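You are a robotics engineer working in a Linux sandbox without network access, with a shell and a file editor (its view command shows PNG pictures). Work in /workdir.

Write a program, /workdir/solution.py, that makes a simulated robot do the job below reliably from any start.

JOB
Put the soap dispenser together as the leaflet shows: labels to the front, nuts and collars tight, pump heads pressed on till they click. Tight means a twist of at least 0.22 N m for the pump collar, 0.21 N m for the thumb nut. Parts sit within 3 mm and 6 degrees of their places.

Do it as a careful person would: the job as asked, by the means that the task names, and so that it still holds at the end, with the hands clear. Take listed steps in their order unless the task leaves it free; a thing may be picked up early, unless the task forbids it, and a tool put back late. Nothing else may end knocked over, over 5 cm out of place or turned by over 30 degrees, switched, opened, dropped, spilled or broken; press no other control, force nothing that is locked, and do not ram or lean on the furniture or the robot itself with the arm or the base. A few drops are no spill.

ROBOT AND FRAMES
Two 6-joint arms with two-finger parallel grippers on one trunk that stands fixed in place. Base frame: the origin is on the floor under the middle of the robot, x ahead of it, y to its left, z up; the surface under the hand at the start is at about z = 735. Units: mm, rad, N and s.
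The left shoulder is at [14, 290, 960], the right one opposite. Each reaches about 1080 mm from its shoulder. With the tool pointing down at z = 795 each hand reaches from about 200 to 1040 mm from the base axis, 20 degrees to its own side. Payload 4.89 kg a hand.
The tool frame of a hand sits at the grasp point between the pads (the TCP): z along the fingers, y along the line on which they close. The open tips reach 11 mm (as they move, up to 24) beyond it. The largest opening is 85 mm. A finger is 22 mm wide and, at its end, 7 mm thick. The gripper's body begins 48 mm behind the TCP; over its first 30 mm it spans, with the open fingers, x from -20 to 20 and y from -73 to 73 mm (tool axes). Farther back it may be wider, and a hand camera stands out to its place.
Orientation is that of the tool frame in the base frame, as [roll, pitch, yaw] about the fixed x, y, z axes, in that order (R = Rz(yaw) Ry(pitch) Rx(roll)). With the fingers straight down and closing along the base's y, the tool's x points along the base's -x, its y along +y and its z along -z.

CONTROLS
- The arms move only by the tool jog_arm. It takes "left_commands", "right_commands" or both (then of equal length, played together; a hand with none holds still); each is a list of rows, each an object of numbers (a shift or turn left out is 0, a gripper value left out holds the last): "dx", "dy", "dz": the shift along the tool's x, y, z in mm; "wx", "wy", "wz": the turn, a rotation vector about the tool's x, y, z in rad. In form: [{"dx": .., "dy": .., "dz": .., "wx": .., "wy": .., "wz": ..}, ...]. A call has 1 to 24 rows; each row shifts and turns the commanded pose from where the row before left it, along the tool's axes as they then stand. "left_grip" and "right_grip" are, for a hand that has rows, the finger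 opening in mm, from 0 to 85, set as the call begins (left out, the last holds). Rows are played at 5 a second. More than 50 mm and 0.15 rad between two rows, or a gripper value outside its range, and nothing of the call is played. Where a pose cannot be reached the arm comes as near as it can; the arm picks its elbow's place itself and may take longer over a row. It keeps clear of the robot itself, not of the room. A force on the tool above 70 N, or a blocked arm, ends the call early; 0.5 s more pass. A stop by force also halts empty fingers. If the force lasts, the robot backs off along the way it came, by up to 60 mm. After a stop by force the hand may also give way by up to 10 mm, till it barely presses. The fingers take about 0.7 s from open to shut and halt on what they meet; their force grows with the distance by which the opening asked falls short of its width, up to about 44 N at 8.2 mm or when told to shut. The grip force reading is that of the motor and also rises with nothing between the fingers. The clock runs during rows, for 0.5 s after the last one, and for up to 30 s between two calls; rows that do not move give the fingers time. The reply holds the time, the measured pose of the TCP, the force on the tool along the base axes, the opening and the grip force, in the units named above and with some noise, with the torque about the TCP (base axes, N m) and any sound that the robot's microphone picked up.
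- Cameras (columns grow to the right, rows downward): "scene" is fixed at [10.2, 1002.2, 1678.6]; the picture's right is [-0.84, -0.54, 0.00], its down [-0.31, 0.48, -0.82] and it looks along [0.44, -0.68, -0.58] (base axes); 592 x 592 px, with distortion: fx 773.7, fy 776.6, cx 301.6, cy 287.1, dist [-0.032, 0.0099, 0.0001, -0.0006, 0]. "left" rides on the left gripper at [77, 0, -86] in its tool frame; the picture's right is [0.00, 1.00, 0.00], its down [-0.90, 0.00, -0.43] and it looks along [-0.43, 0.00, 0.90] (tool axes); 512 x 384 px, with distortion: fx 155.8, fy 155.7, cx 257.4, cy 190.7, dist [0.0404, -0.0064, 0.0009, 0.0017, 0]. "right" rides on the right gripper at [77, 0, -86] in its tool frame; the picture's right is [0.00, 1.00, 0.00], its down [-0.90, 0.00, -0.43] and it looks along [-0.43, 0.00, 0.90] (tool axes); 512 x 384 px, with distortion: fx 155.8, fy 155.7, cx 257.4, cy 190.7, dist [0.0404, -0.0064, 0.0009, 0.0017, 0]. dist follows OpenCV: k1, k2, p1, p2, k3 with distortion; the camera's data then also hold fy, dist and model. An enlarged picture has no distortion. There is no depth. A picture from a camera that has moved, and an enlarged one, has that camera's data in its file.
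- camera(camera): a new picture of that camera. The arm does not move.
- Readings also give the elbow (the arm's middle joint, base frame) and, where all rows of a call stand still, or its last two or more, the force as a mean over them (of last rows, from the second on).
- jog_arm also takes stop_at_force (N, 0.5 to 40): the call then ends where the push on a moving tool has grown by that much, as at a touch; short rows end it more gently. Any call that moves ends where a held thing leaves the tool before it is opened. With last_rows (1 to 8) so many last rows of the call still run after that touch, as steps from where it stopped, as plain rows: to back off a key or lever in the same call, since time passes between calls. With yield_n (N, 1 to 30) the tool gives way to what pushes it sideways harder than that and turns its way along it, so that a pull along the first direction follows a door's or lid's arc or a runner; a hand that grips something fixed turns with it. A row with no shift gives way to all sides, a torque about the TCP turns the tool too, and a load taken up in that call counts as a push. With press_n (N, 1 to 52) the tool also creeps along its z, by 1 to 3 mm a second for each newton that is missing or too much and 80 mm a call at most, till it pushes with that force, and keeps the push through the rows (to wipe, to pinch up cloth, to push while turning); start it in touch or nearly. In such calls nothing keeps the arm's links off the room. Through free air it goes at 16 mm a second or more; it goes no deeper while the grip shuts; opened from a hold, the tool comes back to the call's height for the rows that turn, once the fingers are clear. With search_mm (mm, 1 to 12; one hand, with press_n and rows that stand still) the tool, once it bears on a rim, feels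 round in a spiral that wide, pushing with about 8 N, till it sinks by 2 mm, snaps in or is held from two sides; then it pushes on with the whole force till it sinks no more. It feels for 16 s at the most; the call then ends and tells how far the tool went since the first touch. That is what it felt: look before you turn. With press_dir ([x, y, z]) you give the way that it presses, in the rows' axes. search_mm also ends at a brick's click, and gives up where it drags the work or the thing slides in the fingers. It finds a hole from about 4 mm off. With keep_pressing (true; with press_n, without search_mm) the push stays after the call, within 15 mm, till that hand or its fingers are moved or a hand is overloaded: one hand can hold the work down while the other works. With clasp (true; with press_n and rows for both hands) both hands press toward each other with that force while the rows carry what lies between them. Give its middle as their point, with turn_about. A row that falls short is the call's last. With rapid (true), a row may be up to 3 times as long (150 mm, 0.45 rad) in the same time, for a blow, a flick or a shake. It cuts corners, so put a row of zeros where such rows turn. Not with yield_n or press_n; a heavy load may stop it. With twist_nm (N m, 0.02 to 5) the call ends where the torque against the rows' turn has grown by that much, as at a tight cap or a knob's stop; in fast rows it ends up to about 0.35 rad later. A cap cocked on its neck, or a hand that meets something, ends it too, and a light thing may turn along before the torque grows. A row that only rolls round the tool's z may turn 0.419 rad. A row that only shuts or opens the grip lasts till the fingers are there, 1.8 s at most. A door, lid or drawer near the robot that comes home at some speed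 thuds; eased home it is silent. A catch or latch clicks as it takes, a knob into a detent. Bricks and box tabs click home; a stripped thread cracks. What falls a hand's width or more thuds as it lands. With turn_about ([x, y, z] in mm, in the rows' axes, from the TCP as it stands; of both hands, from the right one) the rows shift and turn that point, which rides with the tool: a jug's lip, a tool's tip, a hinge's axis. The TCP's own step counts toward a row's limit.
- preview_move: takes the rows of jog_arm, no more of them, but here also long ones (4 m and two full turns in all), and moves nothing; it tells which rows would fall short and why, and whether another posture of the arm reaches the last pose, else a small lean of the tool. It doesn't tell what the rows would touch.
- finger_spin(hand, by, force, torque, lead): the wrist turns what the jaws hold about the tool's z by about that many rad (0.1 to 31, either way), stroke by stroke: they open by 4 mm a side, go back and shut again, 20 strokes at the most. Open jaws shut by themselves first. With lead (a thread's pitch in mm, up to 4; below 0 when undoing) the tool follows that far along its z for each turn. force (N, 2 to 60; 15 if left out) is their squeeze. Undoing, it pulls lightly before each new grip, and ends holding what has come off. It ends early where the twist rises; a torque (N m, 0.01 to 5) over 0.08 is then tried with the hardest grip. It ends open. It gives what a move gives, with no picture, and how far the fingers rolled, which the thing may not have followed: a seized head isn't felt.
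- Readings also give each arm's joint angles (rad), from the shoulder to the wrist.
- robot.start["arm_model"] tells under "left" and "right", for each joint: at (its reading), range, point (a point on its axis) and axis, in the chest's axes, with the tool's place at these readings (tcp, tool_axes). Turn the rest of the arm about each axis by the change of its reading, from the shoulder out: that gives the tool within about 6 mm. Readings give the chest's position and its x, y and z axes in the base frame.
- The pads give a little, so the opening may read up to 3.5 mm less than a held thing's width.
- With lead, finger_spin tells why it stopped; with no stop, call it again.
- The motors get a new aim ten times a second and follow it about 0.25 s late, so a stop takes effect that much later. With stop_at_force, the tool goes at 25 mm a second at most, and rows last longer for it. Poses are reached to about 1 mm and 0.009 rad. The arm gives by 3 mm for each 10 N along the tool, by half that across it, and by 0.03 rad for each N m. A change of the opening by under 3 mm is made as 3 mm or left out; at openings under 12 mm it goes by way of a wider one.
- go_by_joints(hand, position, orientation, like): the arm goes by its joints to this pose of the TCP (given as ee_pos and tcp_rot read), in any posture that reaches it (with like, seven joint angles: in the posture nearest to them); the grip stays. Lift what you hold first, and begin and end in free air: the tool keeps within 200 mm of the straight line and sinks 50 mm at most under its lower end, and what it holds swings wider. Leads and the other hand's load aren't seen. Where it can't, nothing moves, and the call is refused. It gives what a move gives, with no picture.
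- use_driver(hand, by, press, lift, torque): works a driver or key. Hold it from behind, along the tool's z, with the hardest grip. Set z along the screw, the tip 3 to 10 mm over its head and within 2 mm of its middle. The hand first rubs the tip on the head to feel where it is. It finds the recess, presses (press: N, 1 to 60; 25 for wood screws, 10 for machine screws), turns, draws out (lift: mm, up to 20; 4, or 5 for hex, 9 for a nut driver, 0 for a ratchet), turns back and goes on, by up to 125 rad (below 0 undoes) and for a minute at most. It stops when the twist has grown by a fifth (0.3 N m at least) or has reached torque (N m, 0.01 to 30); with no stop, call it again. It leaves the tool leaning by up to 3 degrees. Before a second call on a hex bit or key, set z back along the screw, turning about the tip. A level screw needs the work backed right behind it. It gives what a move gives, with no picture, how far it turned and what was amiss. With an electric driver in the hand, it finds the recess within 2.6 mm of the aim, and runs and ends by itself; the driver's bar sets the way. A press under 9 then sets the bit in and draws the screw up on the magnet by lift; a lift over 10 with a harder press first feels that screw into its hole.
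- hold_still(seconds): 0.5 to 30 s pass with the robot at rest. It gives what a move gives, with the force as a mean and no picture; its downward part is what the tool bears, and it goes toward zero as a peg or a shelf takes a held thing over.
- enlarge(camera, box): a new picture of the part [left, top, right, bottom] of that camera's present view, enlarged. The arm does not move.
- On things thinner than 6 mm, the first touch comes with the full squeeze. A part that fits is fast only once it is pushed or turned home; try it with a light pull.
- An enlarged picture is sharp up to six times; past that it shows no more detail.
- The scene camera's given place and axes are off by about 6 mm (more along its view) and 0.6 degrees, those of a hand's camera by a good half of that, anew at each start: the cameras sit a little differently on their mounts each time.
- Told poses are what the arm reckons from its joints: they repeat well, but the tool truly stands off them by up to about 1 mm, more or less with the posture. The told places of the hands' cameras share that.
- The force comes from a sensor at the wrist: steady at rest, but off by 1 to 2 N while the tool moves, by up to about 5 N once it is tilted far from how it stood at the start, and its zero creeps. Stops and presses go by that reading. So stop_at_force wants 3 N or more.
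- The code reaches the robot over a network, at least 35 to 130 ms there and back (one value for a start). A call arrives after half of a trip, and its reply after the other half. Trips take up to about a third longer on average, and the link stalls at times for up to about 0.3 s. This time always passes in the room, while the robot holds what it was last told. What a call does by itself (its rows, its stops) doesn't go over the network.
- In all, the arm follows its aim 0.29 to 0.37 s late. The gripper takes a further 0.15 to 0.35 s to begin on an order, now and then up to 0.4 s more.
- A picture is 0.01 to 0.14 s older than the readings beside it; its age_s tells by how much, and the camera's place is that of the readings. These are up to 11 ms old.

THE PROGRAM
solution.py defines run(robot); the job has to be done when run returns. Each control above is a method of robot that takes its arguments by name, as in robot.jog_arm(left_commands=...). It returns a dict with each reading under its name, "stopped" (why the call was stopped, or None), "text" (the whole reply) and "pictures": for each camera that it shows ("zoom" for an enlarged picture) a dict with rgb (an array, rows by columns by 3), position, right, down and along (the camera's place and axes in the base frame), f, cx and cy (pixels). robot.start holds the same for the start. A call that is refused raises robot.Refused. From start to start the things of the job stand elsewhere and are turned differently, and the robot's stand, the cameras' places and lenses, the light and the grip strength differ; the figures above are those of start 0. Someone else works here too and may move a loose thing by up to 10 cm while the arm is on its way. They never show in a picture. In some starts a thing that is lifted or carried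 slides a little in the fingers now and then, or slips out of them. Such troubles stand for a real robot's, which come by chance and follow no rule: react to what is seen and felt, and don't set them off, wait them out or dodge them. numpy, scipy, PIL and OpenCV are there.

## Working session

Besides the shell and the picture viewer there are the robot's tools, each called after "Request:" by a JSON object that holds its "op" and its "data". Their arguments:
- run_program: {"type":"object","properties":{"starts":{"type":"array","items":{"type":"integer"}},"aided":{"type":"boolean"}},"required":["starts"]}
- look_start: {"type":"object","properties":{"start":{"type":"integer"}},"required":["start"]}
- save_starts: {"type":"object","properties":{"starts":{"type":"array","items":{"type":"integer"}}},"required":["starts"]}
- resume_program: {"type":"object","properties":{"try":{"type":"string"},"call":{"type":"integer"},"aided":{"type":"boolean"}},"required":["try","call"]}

Start 0 reads:
time_s: 0.0
left_ee_pos: [550.8, 104.7, 1026.1]
left_tcp_rot: [-3.141, 0.0, -3.142]
left_contact_force: [0.0, 0.0, 0.0]
left_wrist_torque: [0.0, 0.0, 0.0]
left_grip_width: 85.2
left_gripper_force: 0.0
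left_joint angles: [0.34, 0.215, 0.0, 1.632, 1.848, 1.571, 0.34]
left_elbow: [142.8, 383.0, 1374.9]
right_ee_pos: [480.4, -371.3, 1070.2]
right_tcp_rot: [-3.14, 0.003, -3.138]
right_contact_force: [0.0, 0.0, 0.0]
right_wrist_torque: [0.0, 0.0, 0.0]
right_grip_width: 85.2
right_gripper_force: 0.0
right_joint angles: [-0.206, -0.204, 0.0, 1.939, 1.738, 1.571, -0.209]
right_elbow: [-23.1, -395.1, 1376.0]
chest position: [0.0, -0.0, 959.9]
chest axes: [[1.0, 0.0004, 0.0], [-0.0004, 1.0, 0.0], [0.0, 0.0, 1.0]]
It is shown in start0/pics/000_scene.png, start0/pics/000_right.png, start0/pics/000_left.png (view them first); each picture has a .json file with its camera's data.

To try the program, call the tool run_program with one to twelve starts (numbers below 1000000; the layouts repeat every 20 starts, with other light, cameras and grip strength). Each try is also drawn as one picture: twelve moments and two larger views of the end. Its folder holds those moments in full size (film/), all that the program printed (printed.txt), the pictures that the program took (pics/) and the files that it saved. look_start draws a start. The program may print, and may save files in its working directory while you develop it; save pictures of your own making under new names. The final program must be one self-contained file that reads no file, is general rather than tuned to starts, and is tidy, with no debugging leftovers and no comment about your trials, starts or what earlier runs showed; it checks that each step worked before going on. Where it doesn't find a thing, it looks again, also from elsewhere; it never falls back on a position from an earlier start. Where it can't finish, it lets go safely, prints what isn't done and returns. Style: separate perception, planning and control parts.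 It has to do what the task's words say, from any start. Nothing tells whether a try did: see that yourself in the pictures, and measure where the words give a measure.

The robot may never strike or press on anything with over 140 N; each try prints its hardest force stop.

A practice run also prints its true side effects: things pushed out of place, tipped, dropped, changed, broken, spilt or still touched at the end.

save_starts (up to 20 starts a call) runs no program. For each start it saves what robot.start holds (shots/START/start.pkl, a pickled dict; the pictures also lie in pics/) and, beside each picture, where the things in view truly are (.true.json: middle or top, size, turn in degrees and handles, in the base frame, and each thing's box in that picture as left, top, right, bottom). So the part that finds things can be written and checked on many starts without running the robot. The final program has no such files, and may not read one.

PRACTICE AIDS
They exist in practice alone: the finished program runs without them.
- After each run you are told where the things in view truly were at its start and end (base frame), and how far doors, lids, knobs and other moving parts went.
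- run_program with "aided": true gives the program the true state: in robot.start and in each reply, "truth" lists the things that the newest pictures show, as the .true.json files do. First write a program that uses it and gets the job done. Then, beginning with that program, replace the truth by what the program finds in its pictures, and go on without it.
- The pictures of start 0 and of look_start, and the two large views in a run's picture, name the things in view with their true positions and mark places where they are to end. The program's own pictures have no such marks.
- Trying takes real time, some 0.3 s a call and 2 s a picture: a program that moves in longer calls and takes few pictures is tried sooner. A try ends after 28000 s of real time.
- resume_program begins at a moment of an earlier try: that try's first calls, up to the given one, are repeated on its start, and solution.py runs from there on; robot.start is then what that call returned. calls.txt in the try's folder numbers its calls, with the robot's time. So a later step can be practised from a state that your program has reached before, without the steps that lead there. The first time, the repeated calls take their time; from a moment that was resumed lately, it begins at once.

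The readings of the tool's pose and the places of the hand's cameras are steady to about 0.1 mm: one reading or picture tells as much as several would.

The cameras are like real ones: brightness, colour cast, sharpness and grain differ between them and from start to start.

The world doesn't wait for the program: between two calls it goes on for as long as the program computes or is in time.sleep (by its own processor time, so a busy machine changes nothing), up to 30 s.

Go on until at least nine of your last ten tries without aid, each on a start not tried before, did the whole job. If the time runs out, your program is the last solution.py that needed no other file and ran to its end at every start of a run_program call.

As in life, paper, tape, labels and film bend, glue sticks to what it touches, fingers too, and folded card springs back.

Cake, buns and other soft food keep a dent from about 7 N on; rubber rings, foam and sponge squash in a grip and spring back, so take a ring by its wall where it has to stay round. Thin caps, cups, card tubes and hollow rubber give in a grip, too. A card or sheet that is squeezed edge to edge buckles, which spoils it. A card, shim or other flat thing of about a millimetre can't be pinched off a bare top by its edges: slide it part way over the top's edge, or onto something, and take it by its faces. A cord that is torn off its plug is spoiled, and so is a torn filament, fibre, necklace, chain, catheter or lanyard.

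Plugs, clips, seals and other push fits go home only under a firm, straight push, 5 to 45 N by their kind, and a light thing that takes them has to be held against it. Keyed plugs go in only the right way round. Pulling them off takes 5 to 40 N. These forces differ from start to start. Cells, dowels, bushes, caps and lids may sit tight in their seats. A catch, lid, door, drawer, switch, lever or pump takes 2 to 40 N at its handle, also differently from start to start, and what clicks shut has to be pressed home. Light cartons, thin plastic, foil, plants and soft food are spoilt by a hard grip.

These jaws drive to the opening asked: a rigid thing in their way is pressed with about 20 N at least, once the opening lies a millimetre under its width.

```bash
cd /workdir; ls -laR . | head -50; cat start0/pics/*.json; nproc; free -g; python3 -c "import cv2, scipy, numpy; print(cv2.__version__, scipy.__version__, numpy.__version__)"; python3 --version
```

```text
.:
total 16
drwxr-xr-x  4 agent agent 4096 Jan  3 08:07 .
drwxr-xr-x 22 root  root  4096 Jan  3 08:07 ..
drwxr-xr-x  2 agent agent 4096 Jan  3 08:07 pics
drwxr-xr-x  3 agent agent 4096 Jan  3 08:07 start0

./pics:
total 8
drwxr-xr-x 2 agent agent 4096 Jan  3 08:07 .
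drwxr-xr-x 4 agent agent 4096 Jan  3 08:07 ..

./start0:
total 12
drwxr-xr-x 3 agent agent 4096 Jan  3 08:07 .
drwxr-xr-x 4 agent agent 4096 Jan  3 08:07 ..
drwxr-xr-x 2 agent agent 4096 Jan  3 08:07 pics

./start0/pics:
total 988
drwxr-xr-x 2 agent agent   4096 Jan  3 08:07 .
drwxr-xr-x 3 agent agent   4096 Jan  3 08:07 ..
-rw-r--r-- 1 agent agent    273 Jan  1  1970 000_left.json
-rw-r--r-- 1 agent agent 274632 Jan  1  1970 000_left.png
-rw-r--r-- 1 agent agent    273 Jan  1  1970 000_right.json
-rw-r--r-- 1 agent agent 248657 Jan  1  1970 000_right.png
-rw-r--r-- 1 agent agent    274 Jan  1  1970 000_scene.json
-rw-r--r-- 1 agent agent 462044 Jan  1  1970 000_scene.png
{"position": [474.7, 104.1, 1112.4], "right": [-0.0011, 1.0, -0.0011], "down": [0.9019, 0.0015, 0.4319], "along": [0.4319, -0.0005, -0.9019], "f": 155.8, "cx": 257.4, "cy": 190.7, "fy": 155.7, "dist": [0.0404, -0.0064, 0.0009, 0.0017, 0], "model": "radial", "age_s": 0.027}{"position": [404.4, -372.4, 1155.7], "right": [-0.0036, 1.0, -0.0014], "down": [0.9007, 0.0039, 0.4344], "along": [0.4344, 0.0003, -0.9007], "f": 155.8, "cx": 257.4, "cy": 190.7, "fy": 155.7, "dist": [0.0404, -0.0064, 0.0009, 0.0017, 0], "model": "radial", "age_s": 0.022}{"position": [10.2, 1002.2, 1678.6], "right": [-0.8388, -0.5444, 0.0], "down": [-0.3147, 0.485, -0.8159], "along": [0.4442, -0.6844, -0.5781], "f": 773.7, "cx": 301.6, "cy": 287.1, "fy": 776.6, "dist": [-0.032, 0.0099, 0.0001, -0.0006, 0], "model": "radial", "age_s": 0.037}2
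               total        used        free      shared  buff/cache   available
Mem:               3           0           3           0           0           3
Swap:              0           0           0
4.12.0 1.16.1 2.3.5
Python 3.13.15
```

View /workdir/start0/pics/000_scene.png

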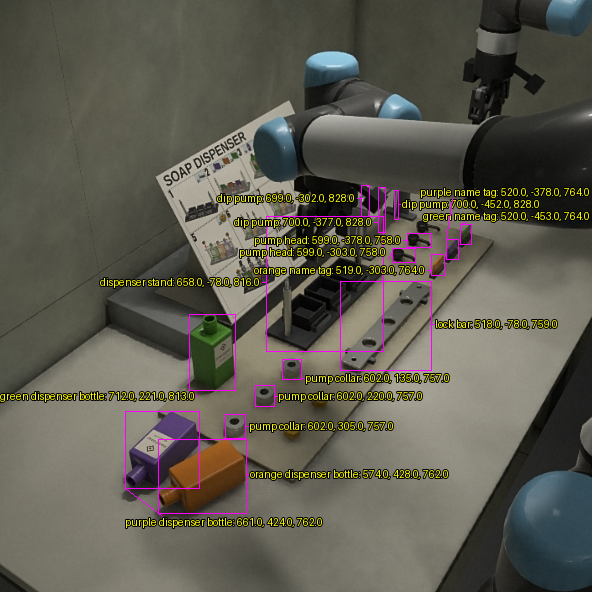

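View /workdir/start0/pics/000_right.png

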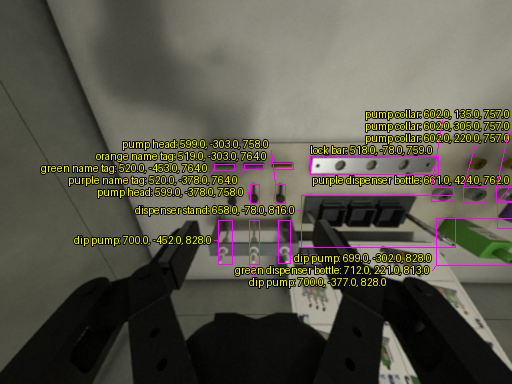

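View /workdir/start0/pics/000_left.png

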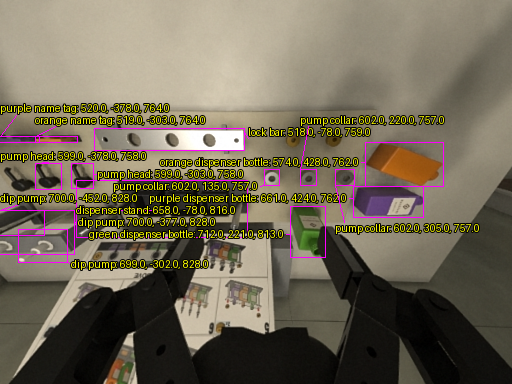

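Request:
{"op": "save_starts", "data": {"starts": [0,1,2,3,4,5,6,7,8,9,10,11,12,13,14,15,16,17,18,19]}}

```text
shots/0: start.pkl, pics/000_scene.true.json, pics/000_right.true.json, pics/000_left.true.json
shots/1: start.pkl, pics/000_scene.true.json, pics/000_right.true.json, pics/000_left.true.json
shots/2: start.pkl, pics/000_scene.true.json, pics/000_right.true.json, pics/000_left.true.json
shots/3: start.pkl, pics/000_scene.true.json, pics/000_right.true.json, pics/000_left.true.json
shots/4: start.pkl, pics/000_scene.true.json, pics/000_right.true.json, pics/000_left.true.json
shots/5: start.pkl, pics/000_scene.true.json, pics/000_right.true.json, pics/000_left.true.json
shots/6: start.pkl, pics/000_scene.true.json, pics/000_right.true.json, pics/000_left.true.json
shots/7: start.pkl, pics/000_scene.true.json, pics/000_right.true.json, pics/000_left.true.json
shots/8: start.pkl, pics/000_scene.true.json, pics/000_right.true.json, pics/000_left.true.json
shots/9: start.pkl, pics/000_scene.true.json, pics/000_right.true.json, pics/000_left.true.json
shots/10: start.pkl, pics/000_scene.true.json, pics/000_right.true.json, pics/000_left.true.json
shots/11: start.pkl, pics/000_scene.true.json, pics/000_right.true.json, pics/000_left.true.json
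shots/12: start.pkl, pics/000_scene.true.json, pics/000_right.true.json, pics/000_left.true.json
shots/13: start.pkl, pics/000_scene.true.json, pics/000_right.true.json, pics/000_left.true.json
shots/14: start.pkl, pics/000_scene.true.json, pics/000_right.true.json, pics/000_left.true.json
shots/15: start.pkl, pics/000_scene.true.json, pics/000_right.true.json, pics/000_left.true.json
shots/16: start.pkl, pics/000_scene.true.json, pics/000_right.true.json, pics/000_left.true.json
shots/17: start.pkl, pics/000_scene.true.json, pics/000_right.true.json, pics/000_left.true.json
shots/18: start.pkl, pics/000_scene.true.json, pics/000_right.true.json, pics/000_left.true.json
shots/19: start.pkl, pics/000_scene.true.json, pics/000_right.true.json, pics/000_left.true.json
```

Request:
{"op": "look_start", "data": {"start": 1}}

```text
time_s: 0.0
left_ee_pos: [618.2, 201.5, 1033.0]
left_tcp_rot: [-3.141, 0.0, -3.142]
left_contact_force: [0.0, 0.0, 0.0]
left_wrist_torque: [0.0, 0.0, 0.0]
left_grip_width: 85.2
left_gripper_force: 0.0
left_joint angles: [0.148, 0.248, 0.0, 1.573, 1.82, 1.571, 0.148]
left_elbow: [162.0, 398.1, 1372.0]
right_ee_pos: [534.4, -358.9, 1022.4]
right_tcp_rot: [3.141, 0.0, -3.142]
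right_contact_force: [0.0, 0.0, 0.0]
right_wrist_torque: [0.0, 0.0, 0.0]
right_grip_width: 85.2
right_gripper_force: 0.0
right_joint angles: [-0.155, -0.033, 0.0, 1.915, 1.883, 1.571, -0.155]
right_elbow: [47.0, -411.1, 1385.2]
chest position: [-0.0, 0.1, 960.1]
chest axes: [[1.0, 0.0, 0.0], [0.0, 1.0, 0.0], [0.0, 0.0, 1.0]]
pictures: runs/002_start1/pics/000_scene.png, runs/002_start1/pics/000_right.png, runs/002_start1/pics/000_left.png
```

```bash
cd /workdir; cat shots/0/pics/000_scene.true.json; echo; cat shots/0/pics/000_left.true.json; echo; python3 -c "
import pickle
s=pickle.load(open('shots/0/start.pkl','rb'))
for k,v in s.items():
    if k=='pictures':
        for c,p in v.items():
            print(c,{a:(b.shape if hasattr(b,'shape') else b) for a,b in p.items()})
    else: print(k,':',v)
"
```

```text
{"time_s": 0.0, "things": [{"name": "dispenser stand", "centre": [658.0, -78.0, 816.0], "size": [304.0, 94.0, 138.0], "yaw": -90.0, "tilt": 0, "foot_top_z": [747.0, 885.0], "box": [266, 216, 383, 351]}, {"name": "green dispenser bottle", "centre": [712.0, 221.0, 813.0], "size": [54.0, 54.0, 133.0], "yaw": -94.0, "tilt": 0, "foot_top_z": [747.0, 880.0], "box": [189, 314, 235, 390]}, {"name": "dip pump", "centre": [699.0, -302.0, 828.0], "size": [24.0, 23.0, 154.0], "yaw": -90.0, "tilt": 0, "foot_top_z": [751.0, 905.0], "box": [361, 185, 369, 216]}, {"name": "green name tag", "centre": [520.0, -453.0, 764.0], "size": [46.0, 5.0, 34.0], "yaw": -90.0, "tilt": 0, "foot_top_z": [747.0, 781.0], "box": [460, 224, 471, 244]}, {"name": "orange dispenser bottle", "centre": [574.0, 428.0, 762.0], "size": [54.0, 54.0, 133.0], "yaw": 161.0, "tilt": 90, "foot_top_z": [735.0, 789.0], "box": [158, 439, 246, 513]}, {"name": "dip pump", "centre": [700.0, -377.0, 828.0], "size":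 [24.0, 23.0, 154.0], "yaw": -90.0, "tilt": 0, "foot_top_z": [751.0, 905.0], "box": [378, 187, 385, 232]}, {"name": "orange name tag", "centre": [519.0, -303.0, 764.0], "size": [46.0, 5.0, 34.0], "yaw": -90.0, "tilt": 0, "foot_top_z": [747.0, 781.0], "box": [431, 254, 444, 275]}, {"name": "purple dispenser bottle", "centre": [661.0, 424.0, 762.0], "size": [54.0, 54.0, 133.0], "yaw": 2.0, "tilt": 90, "foot_top_z": [735.0, 789.0], "box": [125, 411, 199, 488]}, {"name": "dip pump", "centre": [700.0, -452.0, 828.0], "size": [24.0, 23.0, 154.0], "yaw": -90.0, "tilt": 0, "foot_top_z": [751.0, 905.0], "box": [394, 190, 398, 219]}, {"name": "purple name tag", "centre": [520.0, -378.0, 764.0], "size": [46.0, 5.0, 34.0], "yaw": -90.0, "tilt": 0, "foot_top_z": [747.0, 781.0], "box": [446, 239, 458, 259]}, {"name": "lock bar", "centre": [518.0, -78.0, 759.0], "size": [300.0, 40.0, 5.0], "yaw": -90.0, "tilt": 0, "foot_top_z": [757.0, 762.0], "box": [340, 281, 431, 370]}, {"name": "pump collar", "centre": [602.0, 220.0, 757.0], "size": [34.0, 34.0, 20.0], "yaw": -90.0, "tilt": 0, "foot_top_z": [747.0, 767.0], "box": [255, 385, 274, 406]}, {"name": "pump head", "centre": [599.0, -303.0, 758.0], "size": [26.0, 56.0, 23.0], "yaw": -90.0, "tilt": 0, "foot_top_z": [747.0, 770.0], "box": [392, 248, 415, 262]}, {"name": "pump collar", "centre": [602.0, 305.0, 757.0], "size": [34.0, 34.0, 20.0], "yaw": -90.0, "tilt": 0, "foot_top_z": [747.0, 767.0], "box": [225, 414, 245, 438]}, {"name": "pump head", "centre": [599.0, -378.0, 758.0], "size": [26.0, 56.0, 23.0], "yaw": -90.0, "tilt": 0, "foot_top_z": [747.0, 770.0], "box": [407, 233, 431, 247]}, {"name": "pump collar", "centre": [602.0, 135.0, 757.0], "size": [34.0, 34.0, 20.0], "yaw": -90.0, "tilt": 0, "foot_top_z": [747.0, 767.0], "box": [282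, 359, 301, 379]}]}
{"time_s": 0.0, "things": [{"name": "dispenser stand", "centre": [658.0, -78.0, 816.0], "size": [304.0, 94.0, 138.0], "yaw": -90.0, "tilt": 0, "foot_top_z": [747.0, 885.0], "box": [76, 180, 247, 237]}, {"name": "green dispenser bottle", "centre": [712.0, 221.0, 813.0], "size": [54.0, 54.0, 133.0], "yaw": -94.0, "tilt": 0, "foot_top_z": [747.0, 880.0], "box": [290, 206, 325, 257]}, {"name": "dip pump", "centre": [699.0, -302.0, 828.0], "size": [24.0, 23.0, 154.0], "yaw": -90.0, "tilt": 0, "foot_top_z": [751.0, 905.0], "box": [18, 229, 67, 262]}, {"name": "green name tag", "centre": [520.0, -453.0, 764.0], "size": [46.0, 5.0, 34.0], "yaw": -90.0, "tilt": 0, "foot_top_z": [747.0, 781.0]}, {"name": "orange dispenser bottle", "centre": [574.0, 428.0, 762.0], "size": [54.0, 54.0, 133.0], "yaw": 161.0, "tilt": 90, "foot_top_z": [735.0, 789.0], "box": [365, 142, 443, 186]}, {"name": "dip pump", "centre": [700.0, -377.0, 828.0], "size": [24.0, 23.0, 154.0], "yaw": -90.0, "tilt": 0, "foot_top_z": [751.0, 905.0], "box": [-5, 210, 74, 254]}, {"name": "orange name tag", "centre": [519.0, -303.0, 764.0], "size": [46.0, 5.0, 34.0], "yaw": -90.0, "tilt": 0, "foot_top_z": [747.0, 781.0], "box": [35, 136, 77, 142]}, {"name": "purple dispenser bottle", "centre": [661.0, 424.0, 762.0], "size": [54.0, 54.0, 133.0], "yaw": 2.0, "tilt": 90, "foot_top_z": [735.0, 789.0], "box": [353, 186, 423, 217]}, {"name": "dip pump", "centre": [700.0, -452.0, 828.0], "size": [24.0, 23.0, 154.0], "yaw": -90.0, "tilt": 0, "foot_top_z": [751.0, 905.0], "box": [-5, 210, 44, 235]}, {"name": "purple name tag", "centre": [520.0, -378.0, 764.0], "size": [46.0, 5.0, 34.0], "yaw": -90.0, "tilt": 0, "foot_top_z": [747.0, 781.0], "box": [-5, 136, 39, 142]}, {"name": "lock bar", "centre": [518.0, -78.0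, 759.0], "size": [300.0, 40.0, 5.0], "yaw": -90.0, "tilt": 0, "foot_top_z": [757.0, 762.0], "box": [94, 128, 244, 150]}, {"name": "pump collar", "centre": [602.0, 220.0, 757.0], "size": [34.0, 34.0, 20.0], "yaw": -90.0, "tilt": 0, "foot_top_z": [747.0, 767.0], "box": [300, 169, 316, 185]}, {"name": "pump head", "centre": [599.0, -303.0, 758.0], "size": [26.0, 56.0, 23.0], "yaw": -90.0, "tilt": 0, "foot_top_z": [747.0, 770.0], "box": [71, 163, 93, 188]}, {"name": "pump collar", "centre": [602.0, 305.0, 757.0], "size": [34.0, 34.0, 20.0], "yaw": -90.0, "tilt": 0, "foot_top_z": [747.0, 767.0], "box": [335, 169, 354, 185]}, {"name": "pump head", "centre": [599.0, -378.0, 758.0], "size": [26.0, 56.0, 23.0], "yaw": -90.0, "tilt": 0, "foot_top_z": [747.0, 770.0], "box": [35, 163, 61, 189]}, {"name": "pump collar", "centre": [602.0, 135.0, 757.0], "size": [34.0, 34.0, 20.0], "yaw": -90.0, "tilt": 0, "foot_top_z": [747.0, 767.0], "box": [264, 169, 279, 185]}]}
stopped : None
text : time_s: 0.0
left_ee_pos: [550.8, 104.7, 1026.1]
left_tcp_rot: [-3.141, 0.0, -3.142]
left_contact_force: [0.0, 0.0, 0.0]
left_wrist_torque: [0.0, 0.0, 0.0]
left_grip_width: 85.2
left_gripper_force: 0.0
left_joint angles: [0.34, 0.215, 0.0, 1.632, 1.848, 1.571, 0.34]
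left_elbow: [142.8, 383.0, 1374.9]
right_ee_pos: [480.4, -371.3, 1070.2]
right_tcp_rot: [-3.14, 0.003, -3.138]
right_contact_force: [0.0, 0.0, 0.0]
right_wrist_torque: [0.0, 0.0, 0.0]
right_grip_width: 85.2
right_gripper_force: 0.0
right_joint angles: [-0.206, -0.204, 0.0, 1.939, 1.738, 1.571, -0.209]
right_elbow: [-23.1, -395.1, 1376.0]
chest position: [0.0, -0.0, 959.9]
chest axes: [[1.0, 0.0004, 0.0], [-0.0004, 1.0, 0.0], [0.0, 0.0, 1.0]]
time_s : 0.0
left_ee_pos : [550.8, 104.7, 1026.1]
left_tcp_rot : [-3.141, 0.0, -3.142]
left_contact_force : [0.0, 0.0, 0.0]
left_wrist_torque : [0.0, 0.0, 0.0]
left_grip_width : 85.2
left_gripper_force : 0.0
left_joint angles : [0.34, 0.215, 0.0, 1.632, 1.848, 1.571, 0.34]
left_elbow : [142.8, 383.0, 1374.9]
right_ee_pos : [480.4, -371.3, 1070.2]
right_tcp_rot : [-3.14, 0.003, -3.138]
right_contact_force : [0.0, 0.0, 0.0]
right_wrist_torque : [0.0, 0.0, 0.0]
right_grip_width : 85.2
right_gripper_force : 0.0
right_joint angles : [-0.206, -0.204, 0.0, 1.939, 1.738, 1.571, -0.209]
right_elbow : [-23.1, -395.1, 1376.0]
chest position : [0.0, -0.0, 959.9]
chest axes : [[1.0, 0.0004, 0.0], [-0.0004, 1.0, 0.0], [0.0, 0.0, 1.0]]
scene {'position': (3,), 'right': (3,), 'down': (3,), 'along': (3,), 'f': 773.7, 'cx': 301.6, 'cy': 287.1, 'fy': 776.6, 'dist': (5,), 'model': 'radial', 'age_s': 0.037, 'rgb': (592, 592, 3)}
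right {'position': (3,), 'right': (3,), 'down': (3,), 'along': (3,), 'f': 155.8, 'cx': 257.4, 'cy': 190.7, 'fy': 155.7, 'dist': (5,), 'model': 'radial', 'age_s': 0.022, 'rgb': (384, 512, 3)}
left {'position': (3,), 'right': (3,), 'down': (3,), 'along': (3,), 'f': 155.8, 'cx': 257.4, 'cy': 190.7, 'fy': 155.7, 'dist': (5,), 'model': 'radial', 'age_s': 0.027, 'rgb': (384, 512, 3)}
arm_model : {'left': {'at': [0.33964, 0.21485, 0.0, 1.63241, 1.84795, 1.57062, 0.34016], 'range': [[-2.96706, 2.96706], [-1.65806, 1.95477], [0.0, 0.0], [0.03491, 2.86234], [-1.15192, 4.76475], [-2.96706, 2.96706], [-3.05433, 3.05433]], 'point': [[60.0, 420.0, 0.0], [14.0, 289.9, 0.0], [14.0, 289.9, 0.0], [143.1, 383.2, 415.2], [498.7, 257.6, 308.2], [456.4, 137.8, 308.2], [550.7, 104.5, 208.3]], 'axis': [[0.0, 0.0, -1.0], [0.3331, 0.9429, 0.0], [0.0, 0.0, 0.0], [0.3331, 0.9429, 0.0], [-0.3331, -0.9429, 0.0], [0.9429, -0.3331, 0.0007], [-0.0007, 0.0003, 1.0]], 'slides': [False, False, False, False, False, False, False], 'tcp': [550.8, 104.4, 66.2], 'tool_axes': [[-1.0, -0.0005, -0.0007], [-0.0005, 1.0, -0.0003], [0.0007, -0.0003, -1.0]]}, 'right': {'at': [-0.20665, -0.20403, 0.0, 1.93941, 1.73852, 1.57132, -0.20926], 'range': [[-2.96706, 2.96706], [-1.65806, 1.95477], [0.0, 0.0], [0.03491, 2.86234], [-1.15192, 4.76475], [-2.96706, 2.96706], [-3.05433, 3.05433]], 'point': [[60.0, -420.0, 0.0], [88.3, -284.9, 0.0], [88.3, -284.9, 0.0], [-22.8, -395.5, 416.2], [355.6, -474.8, 352.0], [381.7, -350.5, 352.0], [479.9, -371.2, 252.3]], 'axis': [[0.0, 0.0, 1.0], [0.2052, 0.9787, 0.0], [0.0, 0.0, 0.0], [0.2052, 0.9787, 0.0], [-0.2052, -0.9787, 0.0], [-0.9787, 0.2052, -0.0031], [0.003, -0.0011, -1.0]], 'slides': [False, False, False, False, False, False, False], 'tcp': [480.3, -371.3, 110.2], 'tool_axes': [[-1.0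, -0.0025, -0.003], [-0.0025, 1.0, -0.0011], [0.003, -0.0011, -1.0]]}}
```

View /workdir/runs/002_start1/pics/000_scene.png

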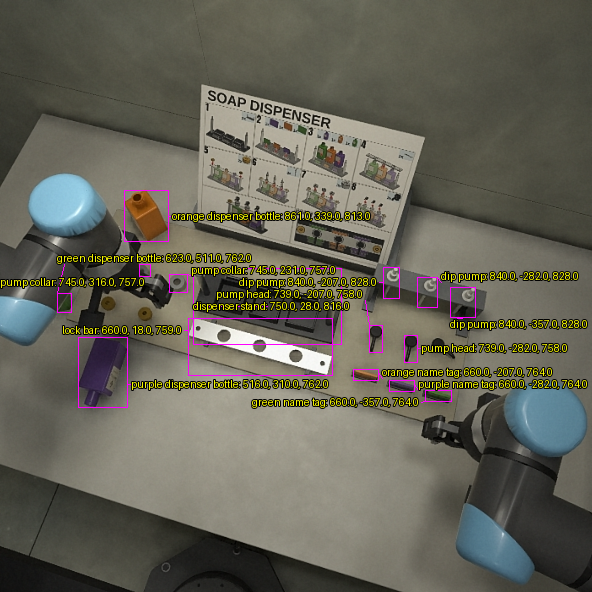

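```bash
cd /workdir; mkdir -p dev viz; cat > dev/montage.py <<'E'
import pickle, numpy as np, cv2, json
for g in range(0,20,6):
    ims=[]
    for i in range(g,min(g+6,20)):
        s=pickle.load(open(f'shots/{i}/start.pkl','rb'))
        im=s['pictures']['scene']['rgb'][:,:,::-1].copy()
        print(i, im.shape, s['pictures']['scene']['position'], s['pictures']['scene']['f'], s['pictures']['left']['rgb'].shape, s['pictures']['left']['f'], s['pictures']['left'].get('dist'),s['pictures']['left'].get('model'))
        im=cv2.resize(im,(592,592))
        cv2.putText(im,str(i),(10,30),0,1,(0,255,255),2)
        ims.append(im)
    while len(ims)<6: ims.append(np.zeros_like(ims[0]))
    cv2.imwrite(f'viz/m{g}.png',np.vstack([np.hstack(ims[:3]),np.hstack(ims[3:])]))
E
python3 dev/montage.py
python3 - <<'E'
import json
for i in range(20):
    T={}
    for c in ['scene','left','right']:
        for t in json.load(open(f'/workdir/shots/{i}/pics/000_{c}.true.json'))['things']:
            T[(t['name'],tuple(t['centre']))]=t
    print('--',i)
    print('; '.join(f"{k[0].replace('dispenser ','').replace('name ','').replace('pump ','')} {[int(x) for x in k[1]]} {t['yaw']:.0f}/{t['tilt']}" for k,t in sorted(T.items()) if 'stand' in k[0] or 'bottle' in k[0] or 'bar' in k[0]))
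    print({k[0].split()[-1]:[int(x) for x in t['size']] for k,t in T.items()})
E
```

```text
0 (592, 592, 3) [  10.2 1002.2 1678.6] 773.7 (384, 512, 3) 155.8 [ 0.0404 -0.0064  0.0009  0.0017  0.    ] radial
1 (592, 592, 3) [ 389.2 -134.7 1838.4] 544.0 (384, 512, 3) 155.8 [ 0.0404 -0.0064  0.0009  0.0017  0.    ] radial
2 (592, 592, 3) [  19.8  866.9 1128.2] 688.0 (384, 512, 3) 155.8 [ 0.0404 -0.0064  0.0009  0.0017  0.    ] radial
3 (592, 592, 3) [ 164.8  804.5 1422.6] 605.8 (384, 512, 3) 155.8 [ 0.0404 -0.0064  0.0009  0.0017  0.    ] radial
4 (592, 592, 3) [ 202.4  666.9 1424.7] 557.4 (384, 512, 3) 155.8 [ 0.0404 -0.0064  0.0009  0.0017  0.    ] radial
5 (592, 592, 3) [ 177.1  625.  1425.8] 549.2 (384, 512, 3) 155.8 [ 0.0404 -0.0064  0.0009  0.0017  0.    ] radial
6 (592, 592, 3) [ 255.3 -441.2 1657.6] 569.1 (384, 512, 3) 155.8 [ 0.0404 -0.0064  0.0009  0.0017  0.    ] radial
7 (592, 592, 3) [ 311.6  637.  1467.1] 703.7 (384, 512, 3) 155.8 [ 0.0404 -0.0064  0.0009  0.0017  0.    ] radial
8 (592, 592, 3) [ 108.3 -365.9 1635.2] 539.5 (384, 512, 3) 155.8 [ 0.0404 -0.0064  0.0009  0.0017  0.    ] radial
9 (592, 592, 3) [ 381.4 -140.7 1827.2] 488.9 (384, 512, 3) 155.8 [ 0.0404 -0.0064  0.0009  0.0017  0.    ] radial
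10 (592, 592, 3) [ 187.6  689.1 1421.1] 601.7 (384, 512, 3) 155.8 [ 0.0404 -0.0064  0.0009  0.0017  0.    ] radial
11 (592, 592, 3) [  30.5  894.5 1531.2] 736.9 (384, 512, 3) 155.8 [ 0.0404 -0.0064  0.0009  0.0017  0.    ] radial
12 (592, 592, 3) [-128.2  781.  1559.4] 758.1 (384, 512, 3) 155.8 [ 0.0404 -0.0064  0.0009  0.0017  0.    ] radial
13 (592, 592, 3) [ 332.9 -442.2 1663. ] 573.7 (384, 512, 3) 155.8 [ 0.0404 -0.0064  0.0009  0.0017  0.    ] radial
14 (592, 592, 3) [ 290.4  808.3 1412. ] 547.9 (384, 512, 3) 155.8 [ 0.0404 -0.0064  0.0009  0.0017  0.    ] radial
15 (592, 592, 3) [ 368.3  340.  1848.2] 429.9 (384, 512, 3) 155.8 [ 0.0404 -0.0064  0.0009  0.0017  0.    ] radial
16 (592, 592, 3) [ 285.7 -160.9 2139.4] 680.5 (384, 512, 3) 155.8 [ 0.0404 -0.0064  0.0009  0.0017  0.    ] radial
17 (592, 592, 3) [ 339.5 -278.7 1784.2] 531.2 (384, 512, 3) 155.8 [ 0.0404 -0.0064  0.0009  0.0017  0.    ] radial
18 (592, 592, 3) [   4.4  671.2 1319.5] 598.0 (384, 512, 3) 155.8 [ 0.0404 -0.0064  0.0009  0.0017  0.    ] radial
19 (592, 592, 3) [ -39.6 1746.4 2078.4] 777.6 (384, 512, 3) 155.8 [ 0.0404 -0.0064  0.0009  0.0017  0.    ] radial
-- 0
stand [658, -78, 816] -90/0; green bottle [712, 221, 813] -94/0; lock bar [518, -78, 759] -90/0; orange bottle [574, 428, 762] 161/90; purple bottle [661, 424, 762] 2/90
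{'stand': [304, 94, 138], 'bottle': [54, 54, 133], 'pump': [24, 23, 154], 'tag': [46, 5, 34], 'bar': [300, 40, 5], 'collar': [34, 34, 20], 'head': [26, 56, 23]}
-- 1
stand [750, 28, 816] 92/0; green bottle [623, 511, 762] -63/90; lock bar [660, 18, 759] -90/0; orange bottle [861, 339, 813] -128/0; purple bottle [516, 310, 762] -176/90
{'stand': [304, 94, 138], 'bottle': [54, 54, 133], 'pump': [24, 23, 154], 'tag': [46, 5, 34], 'bar': [300, 40, 5], 'collar': [34, 34, 20], 'head': [26, 56, 23]}
-- 2
stand [675, 18, 816] -85/0; green bottle [683, 318, 813] -85/0; lock bar [536, 6, 759] -85/0; orange bottle [657, 418, 813] 150/0; purple bottle [503, 515, 762] -168/90
{'stand': [304, 94, 138], 'bottle': [54, 54, 133], 'pump': [24, 23, 154], 'tag': [46, 5, 34], 'bar': [300, 40, 5], 'collar': [34, 34, 20], 'head': [26, 56, 23]}
-- 3
stand [661, -11, 816] -88/0; green bottle [734, 289, 813] 152/0; lock bar [521, -16, 759] -88/0; orange bottle [652, 493, 762] -70/90; purple bottle [690, 202, 813] -88/0
{'stand': [304, 94, 138], 'bottle': [54, 54, 133], 'pump': [24, 23, 154], 'tag': [46, 5, 34], 'bar': [300, 40, 5], 'collar': [34, 34, 20], 'head': [26, 56, 23]}
-- 4
stand [699, 38, 816] -91/0; green bottle [786, 302, 813] 39/0; lock bar [559, 41, 759] -91/0; orange bottle [721, 411, 813] 16/0; purple bottle [591, 245, 813] -105/0
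{'stand': [304, 94, 138], 'bottle': [54, 54, 133], 'pump': [24, 23, 154], 'tag': [46, 5, 34], 'bar': [300, 40, 5], 'collar': [34, 34, 20], 'head': [26, 56, 23]}
-- 5
stand [691, -14, 816] -90/0; green bottle [699, 280, 813] -15/0; lock bar [551, -15, 759] -90/0; orange bottle [738, 356, 813] 2/0; purple bottle [725, 199, 813] -90/0
{'stand': [304, 94, 138], 'bottle': [54, 54, 133], 'pump': [24, 23, 154], 'tag': [46, 5, 34], 'bar': [300, 40, 5], 'collar': [34, 34, 20], 'head': [26, 56, 23]}
-- 6
stand [677, -25, 816] -91/0; green bottle [760, 265, 813] -138/0; lock bar [537, -24, 759] -91/0; orange bottle [706, 385, 813] 12/0; purple bottle [714, 188, 813] -91/0
{'stand': [304, 94, 138], 'bottle': [54, 54, 133], 'pump': [24, 23, 154], 'tag': [46, 5, 34], 'bar': [300, 40, 5], 'collar': [34, 34, 20], 'head': [26, 56, 23]}
-- 7
stand [696, -25, 816] -91/0; green bottle [422, 193, 762] 77/90; lock bar [556, -23, 759] -91/0; orange bottle [744, 321, 813] -55/0; purple bottle [738, 228, 813] -6/0
{'stand': [304, 94, 138], 'bottle': [54, 54, 133], 'pump': [24, 23, 154], 'tag': [46, 5, 34], 'bar': [300, 40, 5], 'collar': [34, 34, 20], 'head': [26, 56, 23]}
-- 8
stand [693, 59, 816] -91/0; green bottle [723, 281, 813] -153/0; lock bar [553, 63, 759] -91/0; orange bottle [863, 445, 762] -162/90; purple bottle [429, 512, 762] -19/90
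{'stand': [304, 94, 138], 'bottle': [54, 54, 133], 'pump': [24, 23, 154], 'tag': [46, 5, 34], 'bar': [300, 40, 5], 'collar': [34, 34, 20], 'head': [26, 56, 23]}
-- 9
stand [709, 49, 816] -87/0; green bottle [728, 348, 813] -87/0; lock bar [569, 41, 759] -87/0; orange bottle [820, 538, 762] -124/90; purple bottle [732, 263, 813] -87/0
{'stand': [304, 94, 138], 'bottle': [54, 54, 133], 'pump': [24, 23, 154], 'tag': [46, 5, 34], 'bar': [300, 40, 5], 'collar': [34, 34, 20], 'head': [26, 56, 23]}
-- 10
stand [660, -18, 816] -93/0; green bottle [675, 218, 813] -4/0; lock bar [520, -12, 759] -93/0; orange bottle [690, 357, 813] -125/0; purple bottle [527, 402, 813] -130/0
{'stand': [304, 94, 138], 'bottle': [54, 54, 133], 'pump': [24, 23, 154], 'tag': [46, 5, 34], 'bar': [300, 40, 5], 'collar': [34, 34, 20], 'head': [26, 56, 23]}
-- 11
stand [685, 20, 816] -81/0; green bottle [750, 311, 813] -90/0; lock bar [572, 14, 759] -90/0; orange bottle [893, 351, 762] 67/90; purple bottle [749, 226, 813] -90/0
{'stand': [304, 94, 138], 'bottle': [54, 54, 133], 'pump': [24, 23, 154], 'tag': [46, 5, 34], 'bar': [300, 40, 5], 'collar': [34, 34, 20], 'head': [26, 56, 23]}
-- 12
stand [660, 16, 816] -91/0; green bottle [701, 313, 813] -91/0; lock bar [520, 19, 759] -91/0; orange bottle [832, 358, 762] 153/90; purple bottle [684, 228, 813] -15/0
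{'stand': [304, 94, 138], 'bottle': [54, 54, 133], 'pump': [24, 23, 154], 'tag': [46, 5, 34], 'bar': [300, 40, 5], 'collar': [34, 34, 20], 'head': [26, 56, 23]}
-- 13
stand [702, 16, 816] 87/0; green bottle [721, 298, 813] -62/0; lock bar [575, 4, 759] -88/0; orange bottle [737, 392, 813] -88/0; purple bottle [743, 222, 813] -88/0
{'stand': [304, 94, 138], 'bottle': [54, 54, 133], 'pump': [24, 23, 154], 'tag': [46, 5, 34], 'bar': [300, 40, 5], 'collar': [34, 34, 20], 'head': [26, 56, 23]}
-- 14
stand [792, 137, 816] -88/0; green bottle [597, 533, 813] -95/0; lock bar [652, 133, 759] -88/0; orange bottle [843, 530, 813] 25/0; purple bottle [820, 351, 813] -88/0
{'stand': [304, 94, 138], 'bottle': [54, 54, 133], 'pump': [24, 23, 154], 'tag': [46, 5, 34], 'bar': [300, 40, 5], 'collar': [34, 34, 20], 'head': [26, 56, 23]}
-- 15
stand [716, 65, 816] -93/0; green bottle [907, 452, 762] -13/90; lock bar [576, 71, 759] -93/0; orange bottle [546, 482, 813] -68/0; purple bottle [749, 274, 813] 92/0
{'stand': [304, 94, 138], 'bottle': [54, 54, 133], 'pump': [24, 23, 154], 'tag': [46, 5, 34], 'bar': [300, 40, 5], 'collar': [34, 34, 20], 'head': [26, 56, 23]}
-- 16
stand [730, 22, 816] -85/0; green bottle [772, 335, 813] -52/0; lock bar [591, 9, 759] -85/0; orange bottle [761, 431, 813] 127/0; purple bottle [746, 237, 813] -85/0
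{'stand': [304, 94, 138], 'bottle': [54, 54, 133], 'pump': [24, 23, 154], 'tag': [46, 5, 34], 'bar': [300, 40, 5], 'collar': [34, 34, 20], 'head': [26, 56, 23]}
-- 17
stand [680, 3, 816] -91/0; green bottle [512, 425, 813] -94/0; lock bar [540, 6, 759] -91/0; orange bottle [749, 378, 813] 162/0; purple bottle [746, 295, 813] 16/0
{'stand': [304, 94, 138], 'bottle': [54, 54, 133], 'pump': [24, 23, 154], 'tag': [46, 5, 34], 'bar': [300, 40, 5], 'collar': [34, 34, 20], 'head': [26, 56, 23]}
-- 18
stand [724, -81, 816] -92/0; green bottle [548, 445, 762] -102/90; lock bar [584, -77, 759] -92/0; orange bottle [799, 237, 813] -95/0; purple bottle [746, 317, 813] -98/0
{'stand': [304, 94, 138], 'bottle': [54, 54, 133], 'pump': [24, 23, 154], 'tag': [46, 5, 34], 'bar': [300, 40, 5], 'collar': [34, 34, 20], 'head': [26, 56, 23]}
-- 19
stand [764, 77, 816] -93/0; green bottle [844, 366, 813] 178/0; lock bar [624, 84, 759] -93/0; orange bottle [855, 456, 813] 176/0; purple bottle [810, 288, 813] -93/0
{'stand': [304, 94, 138], 'bottle': [54, 54, 133], 'pump': [24, 23, 154], 'tag': [46, 5, 34], 'bar': [300, 40, 5], 'collar': [34, 34, 20], 'head': [26, 56, 23]}
```

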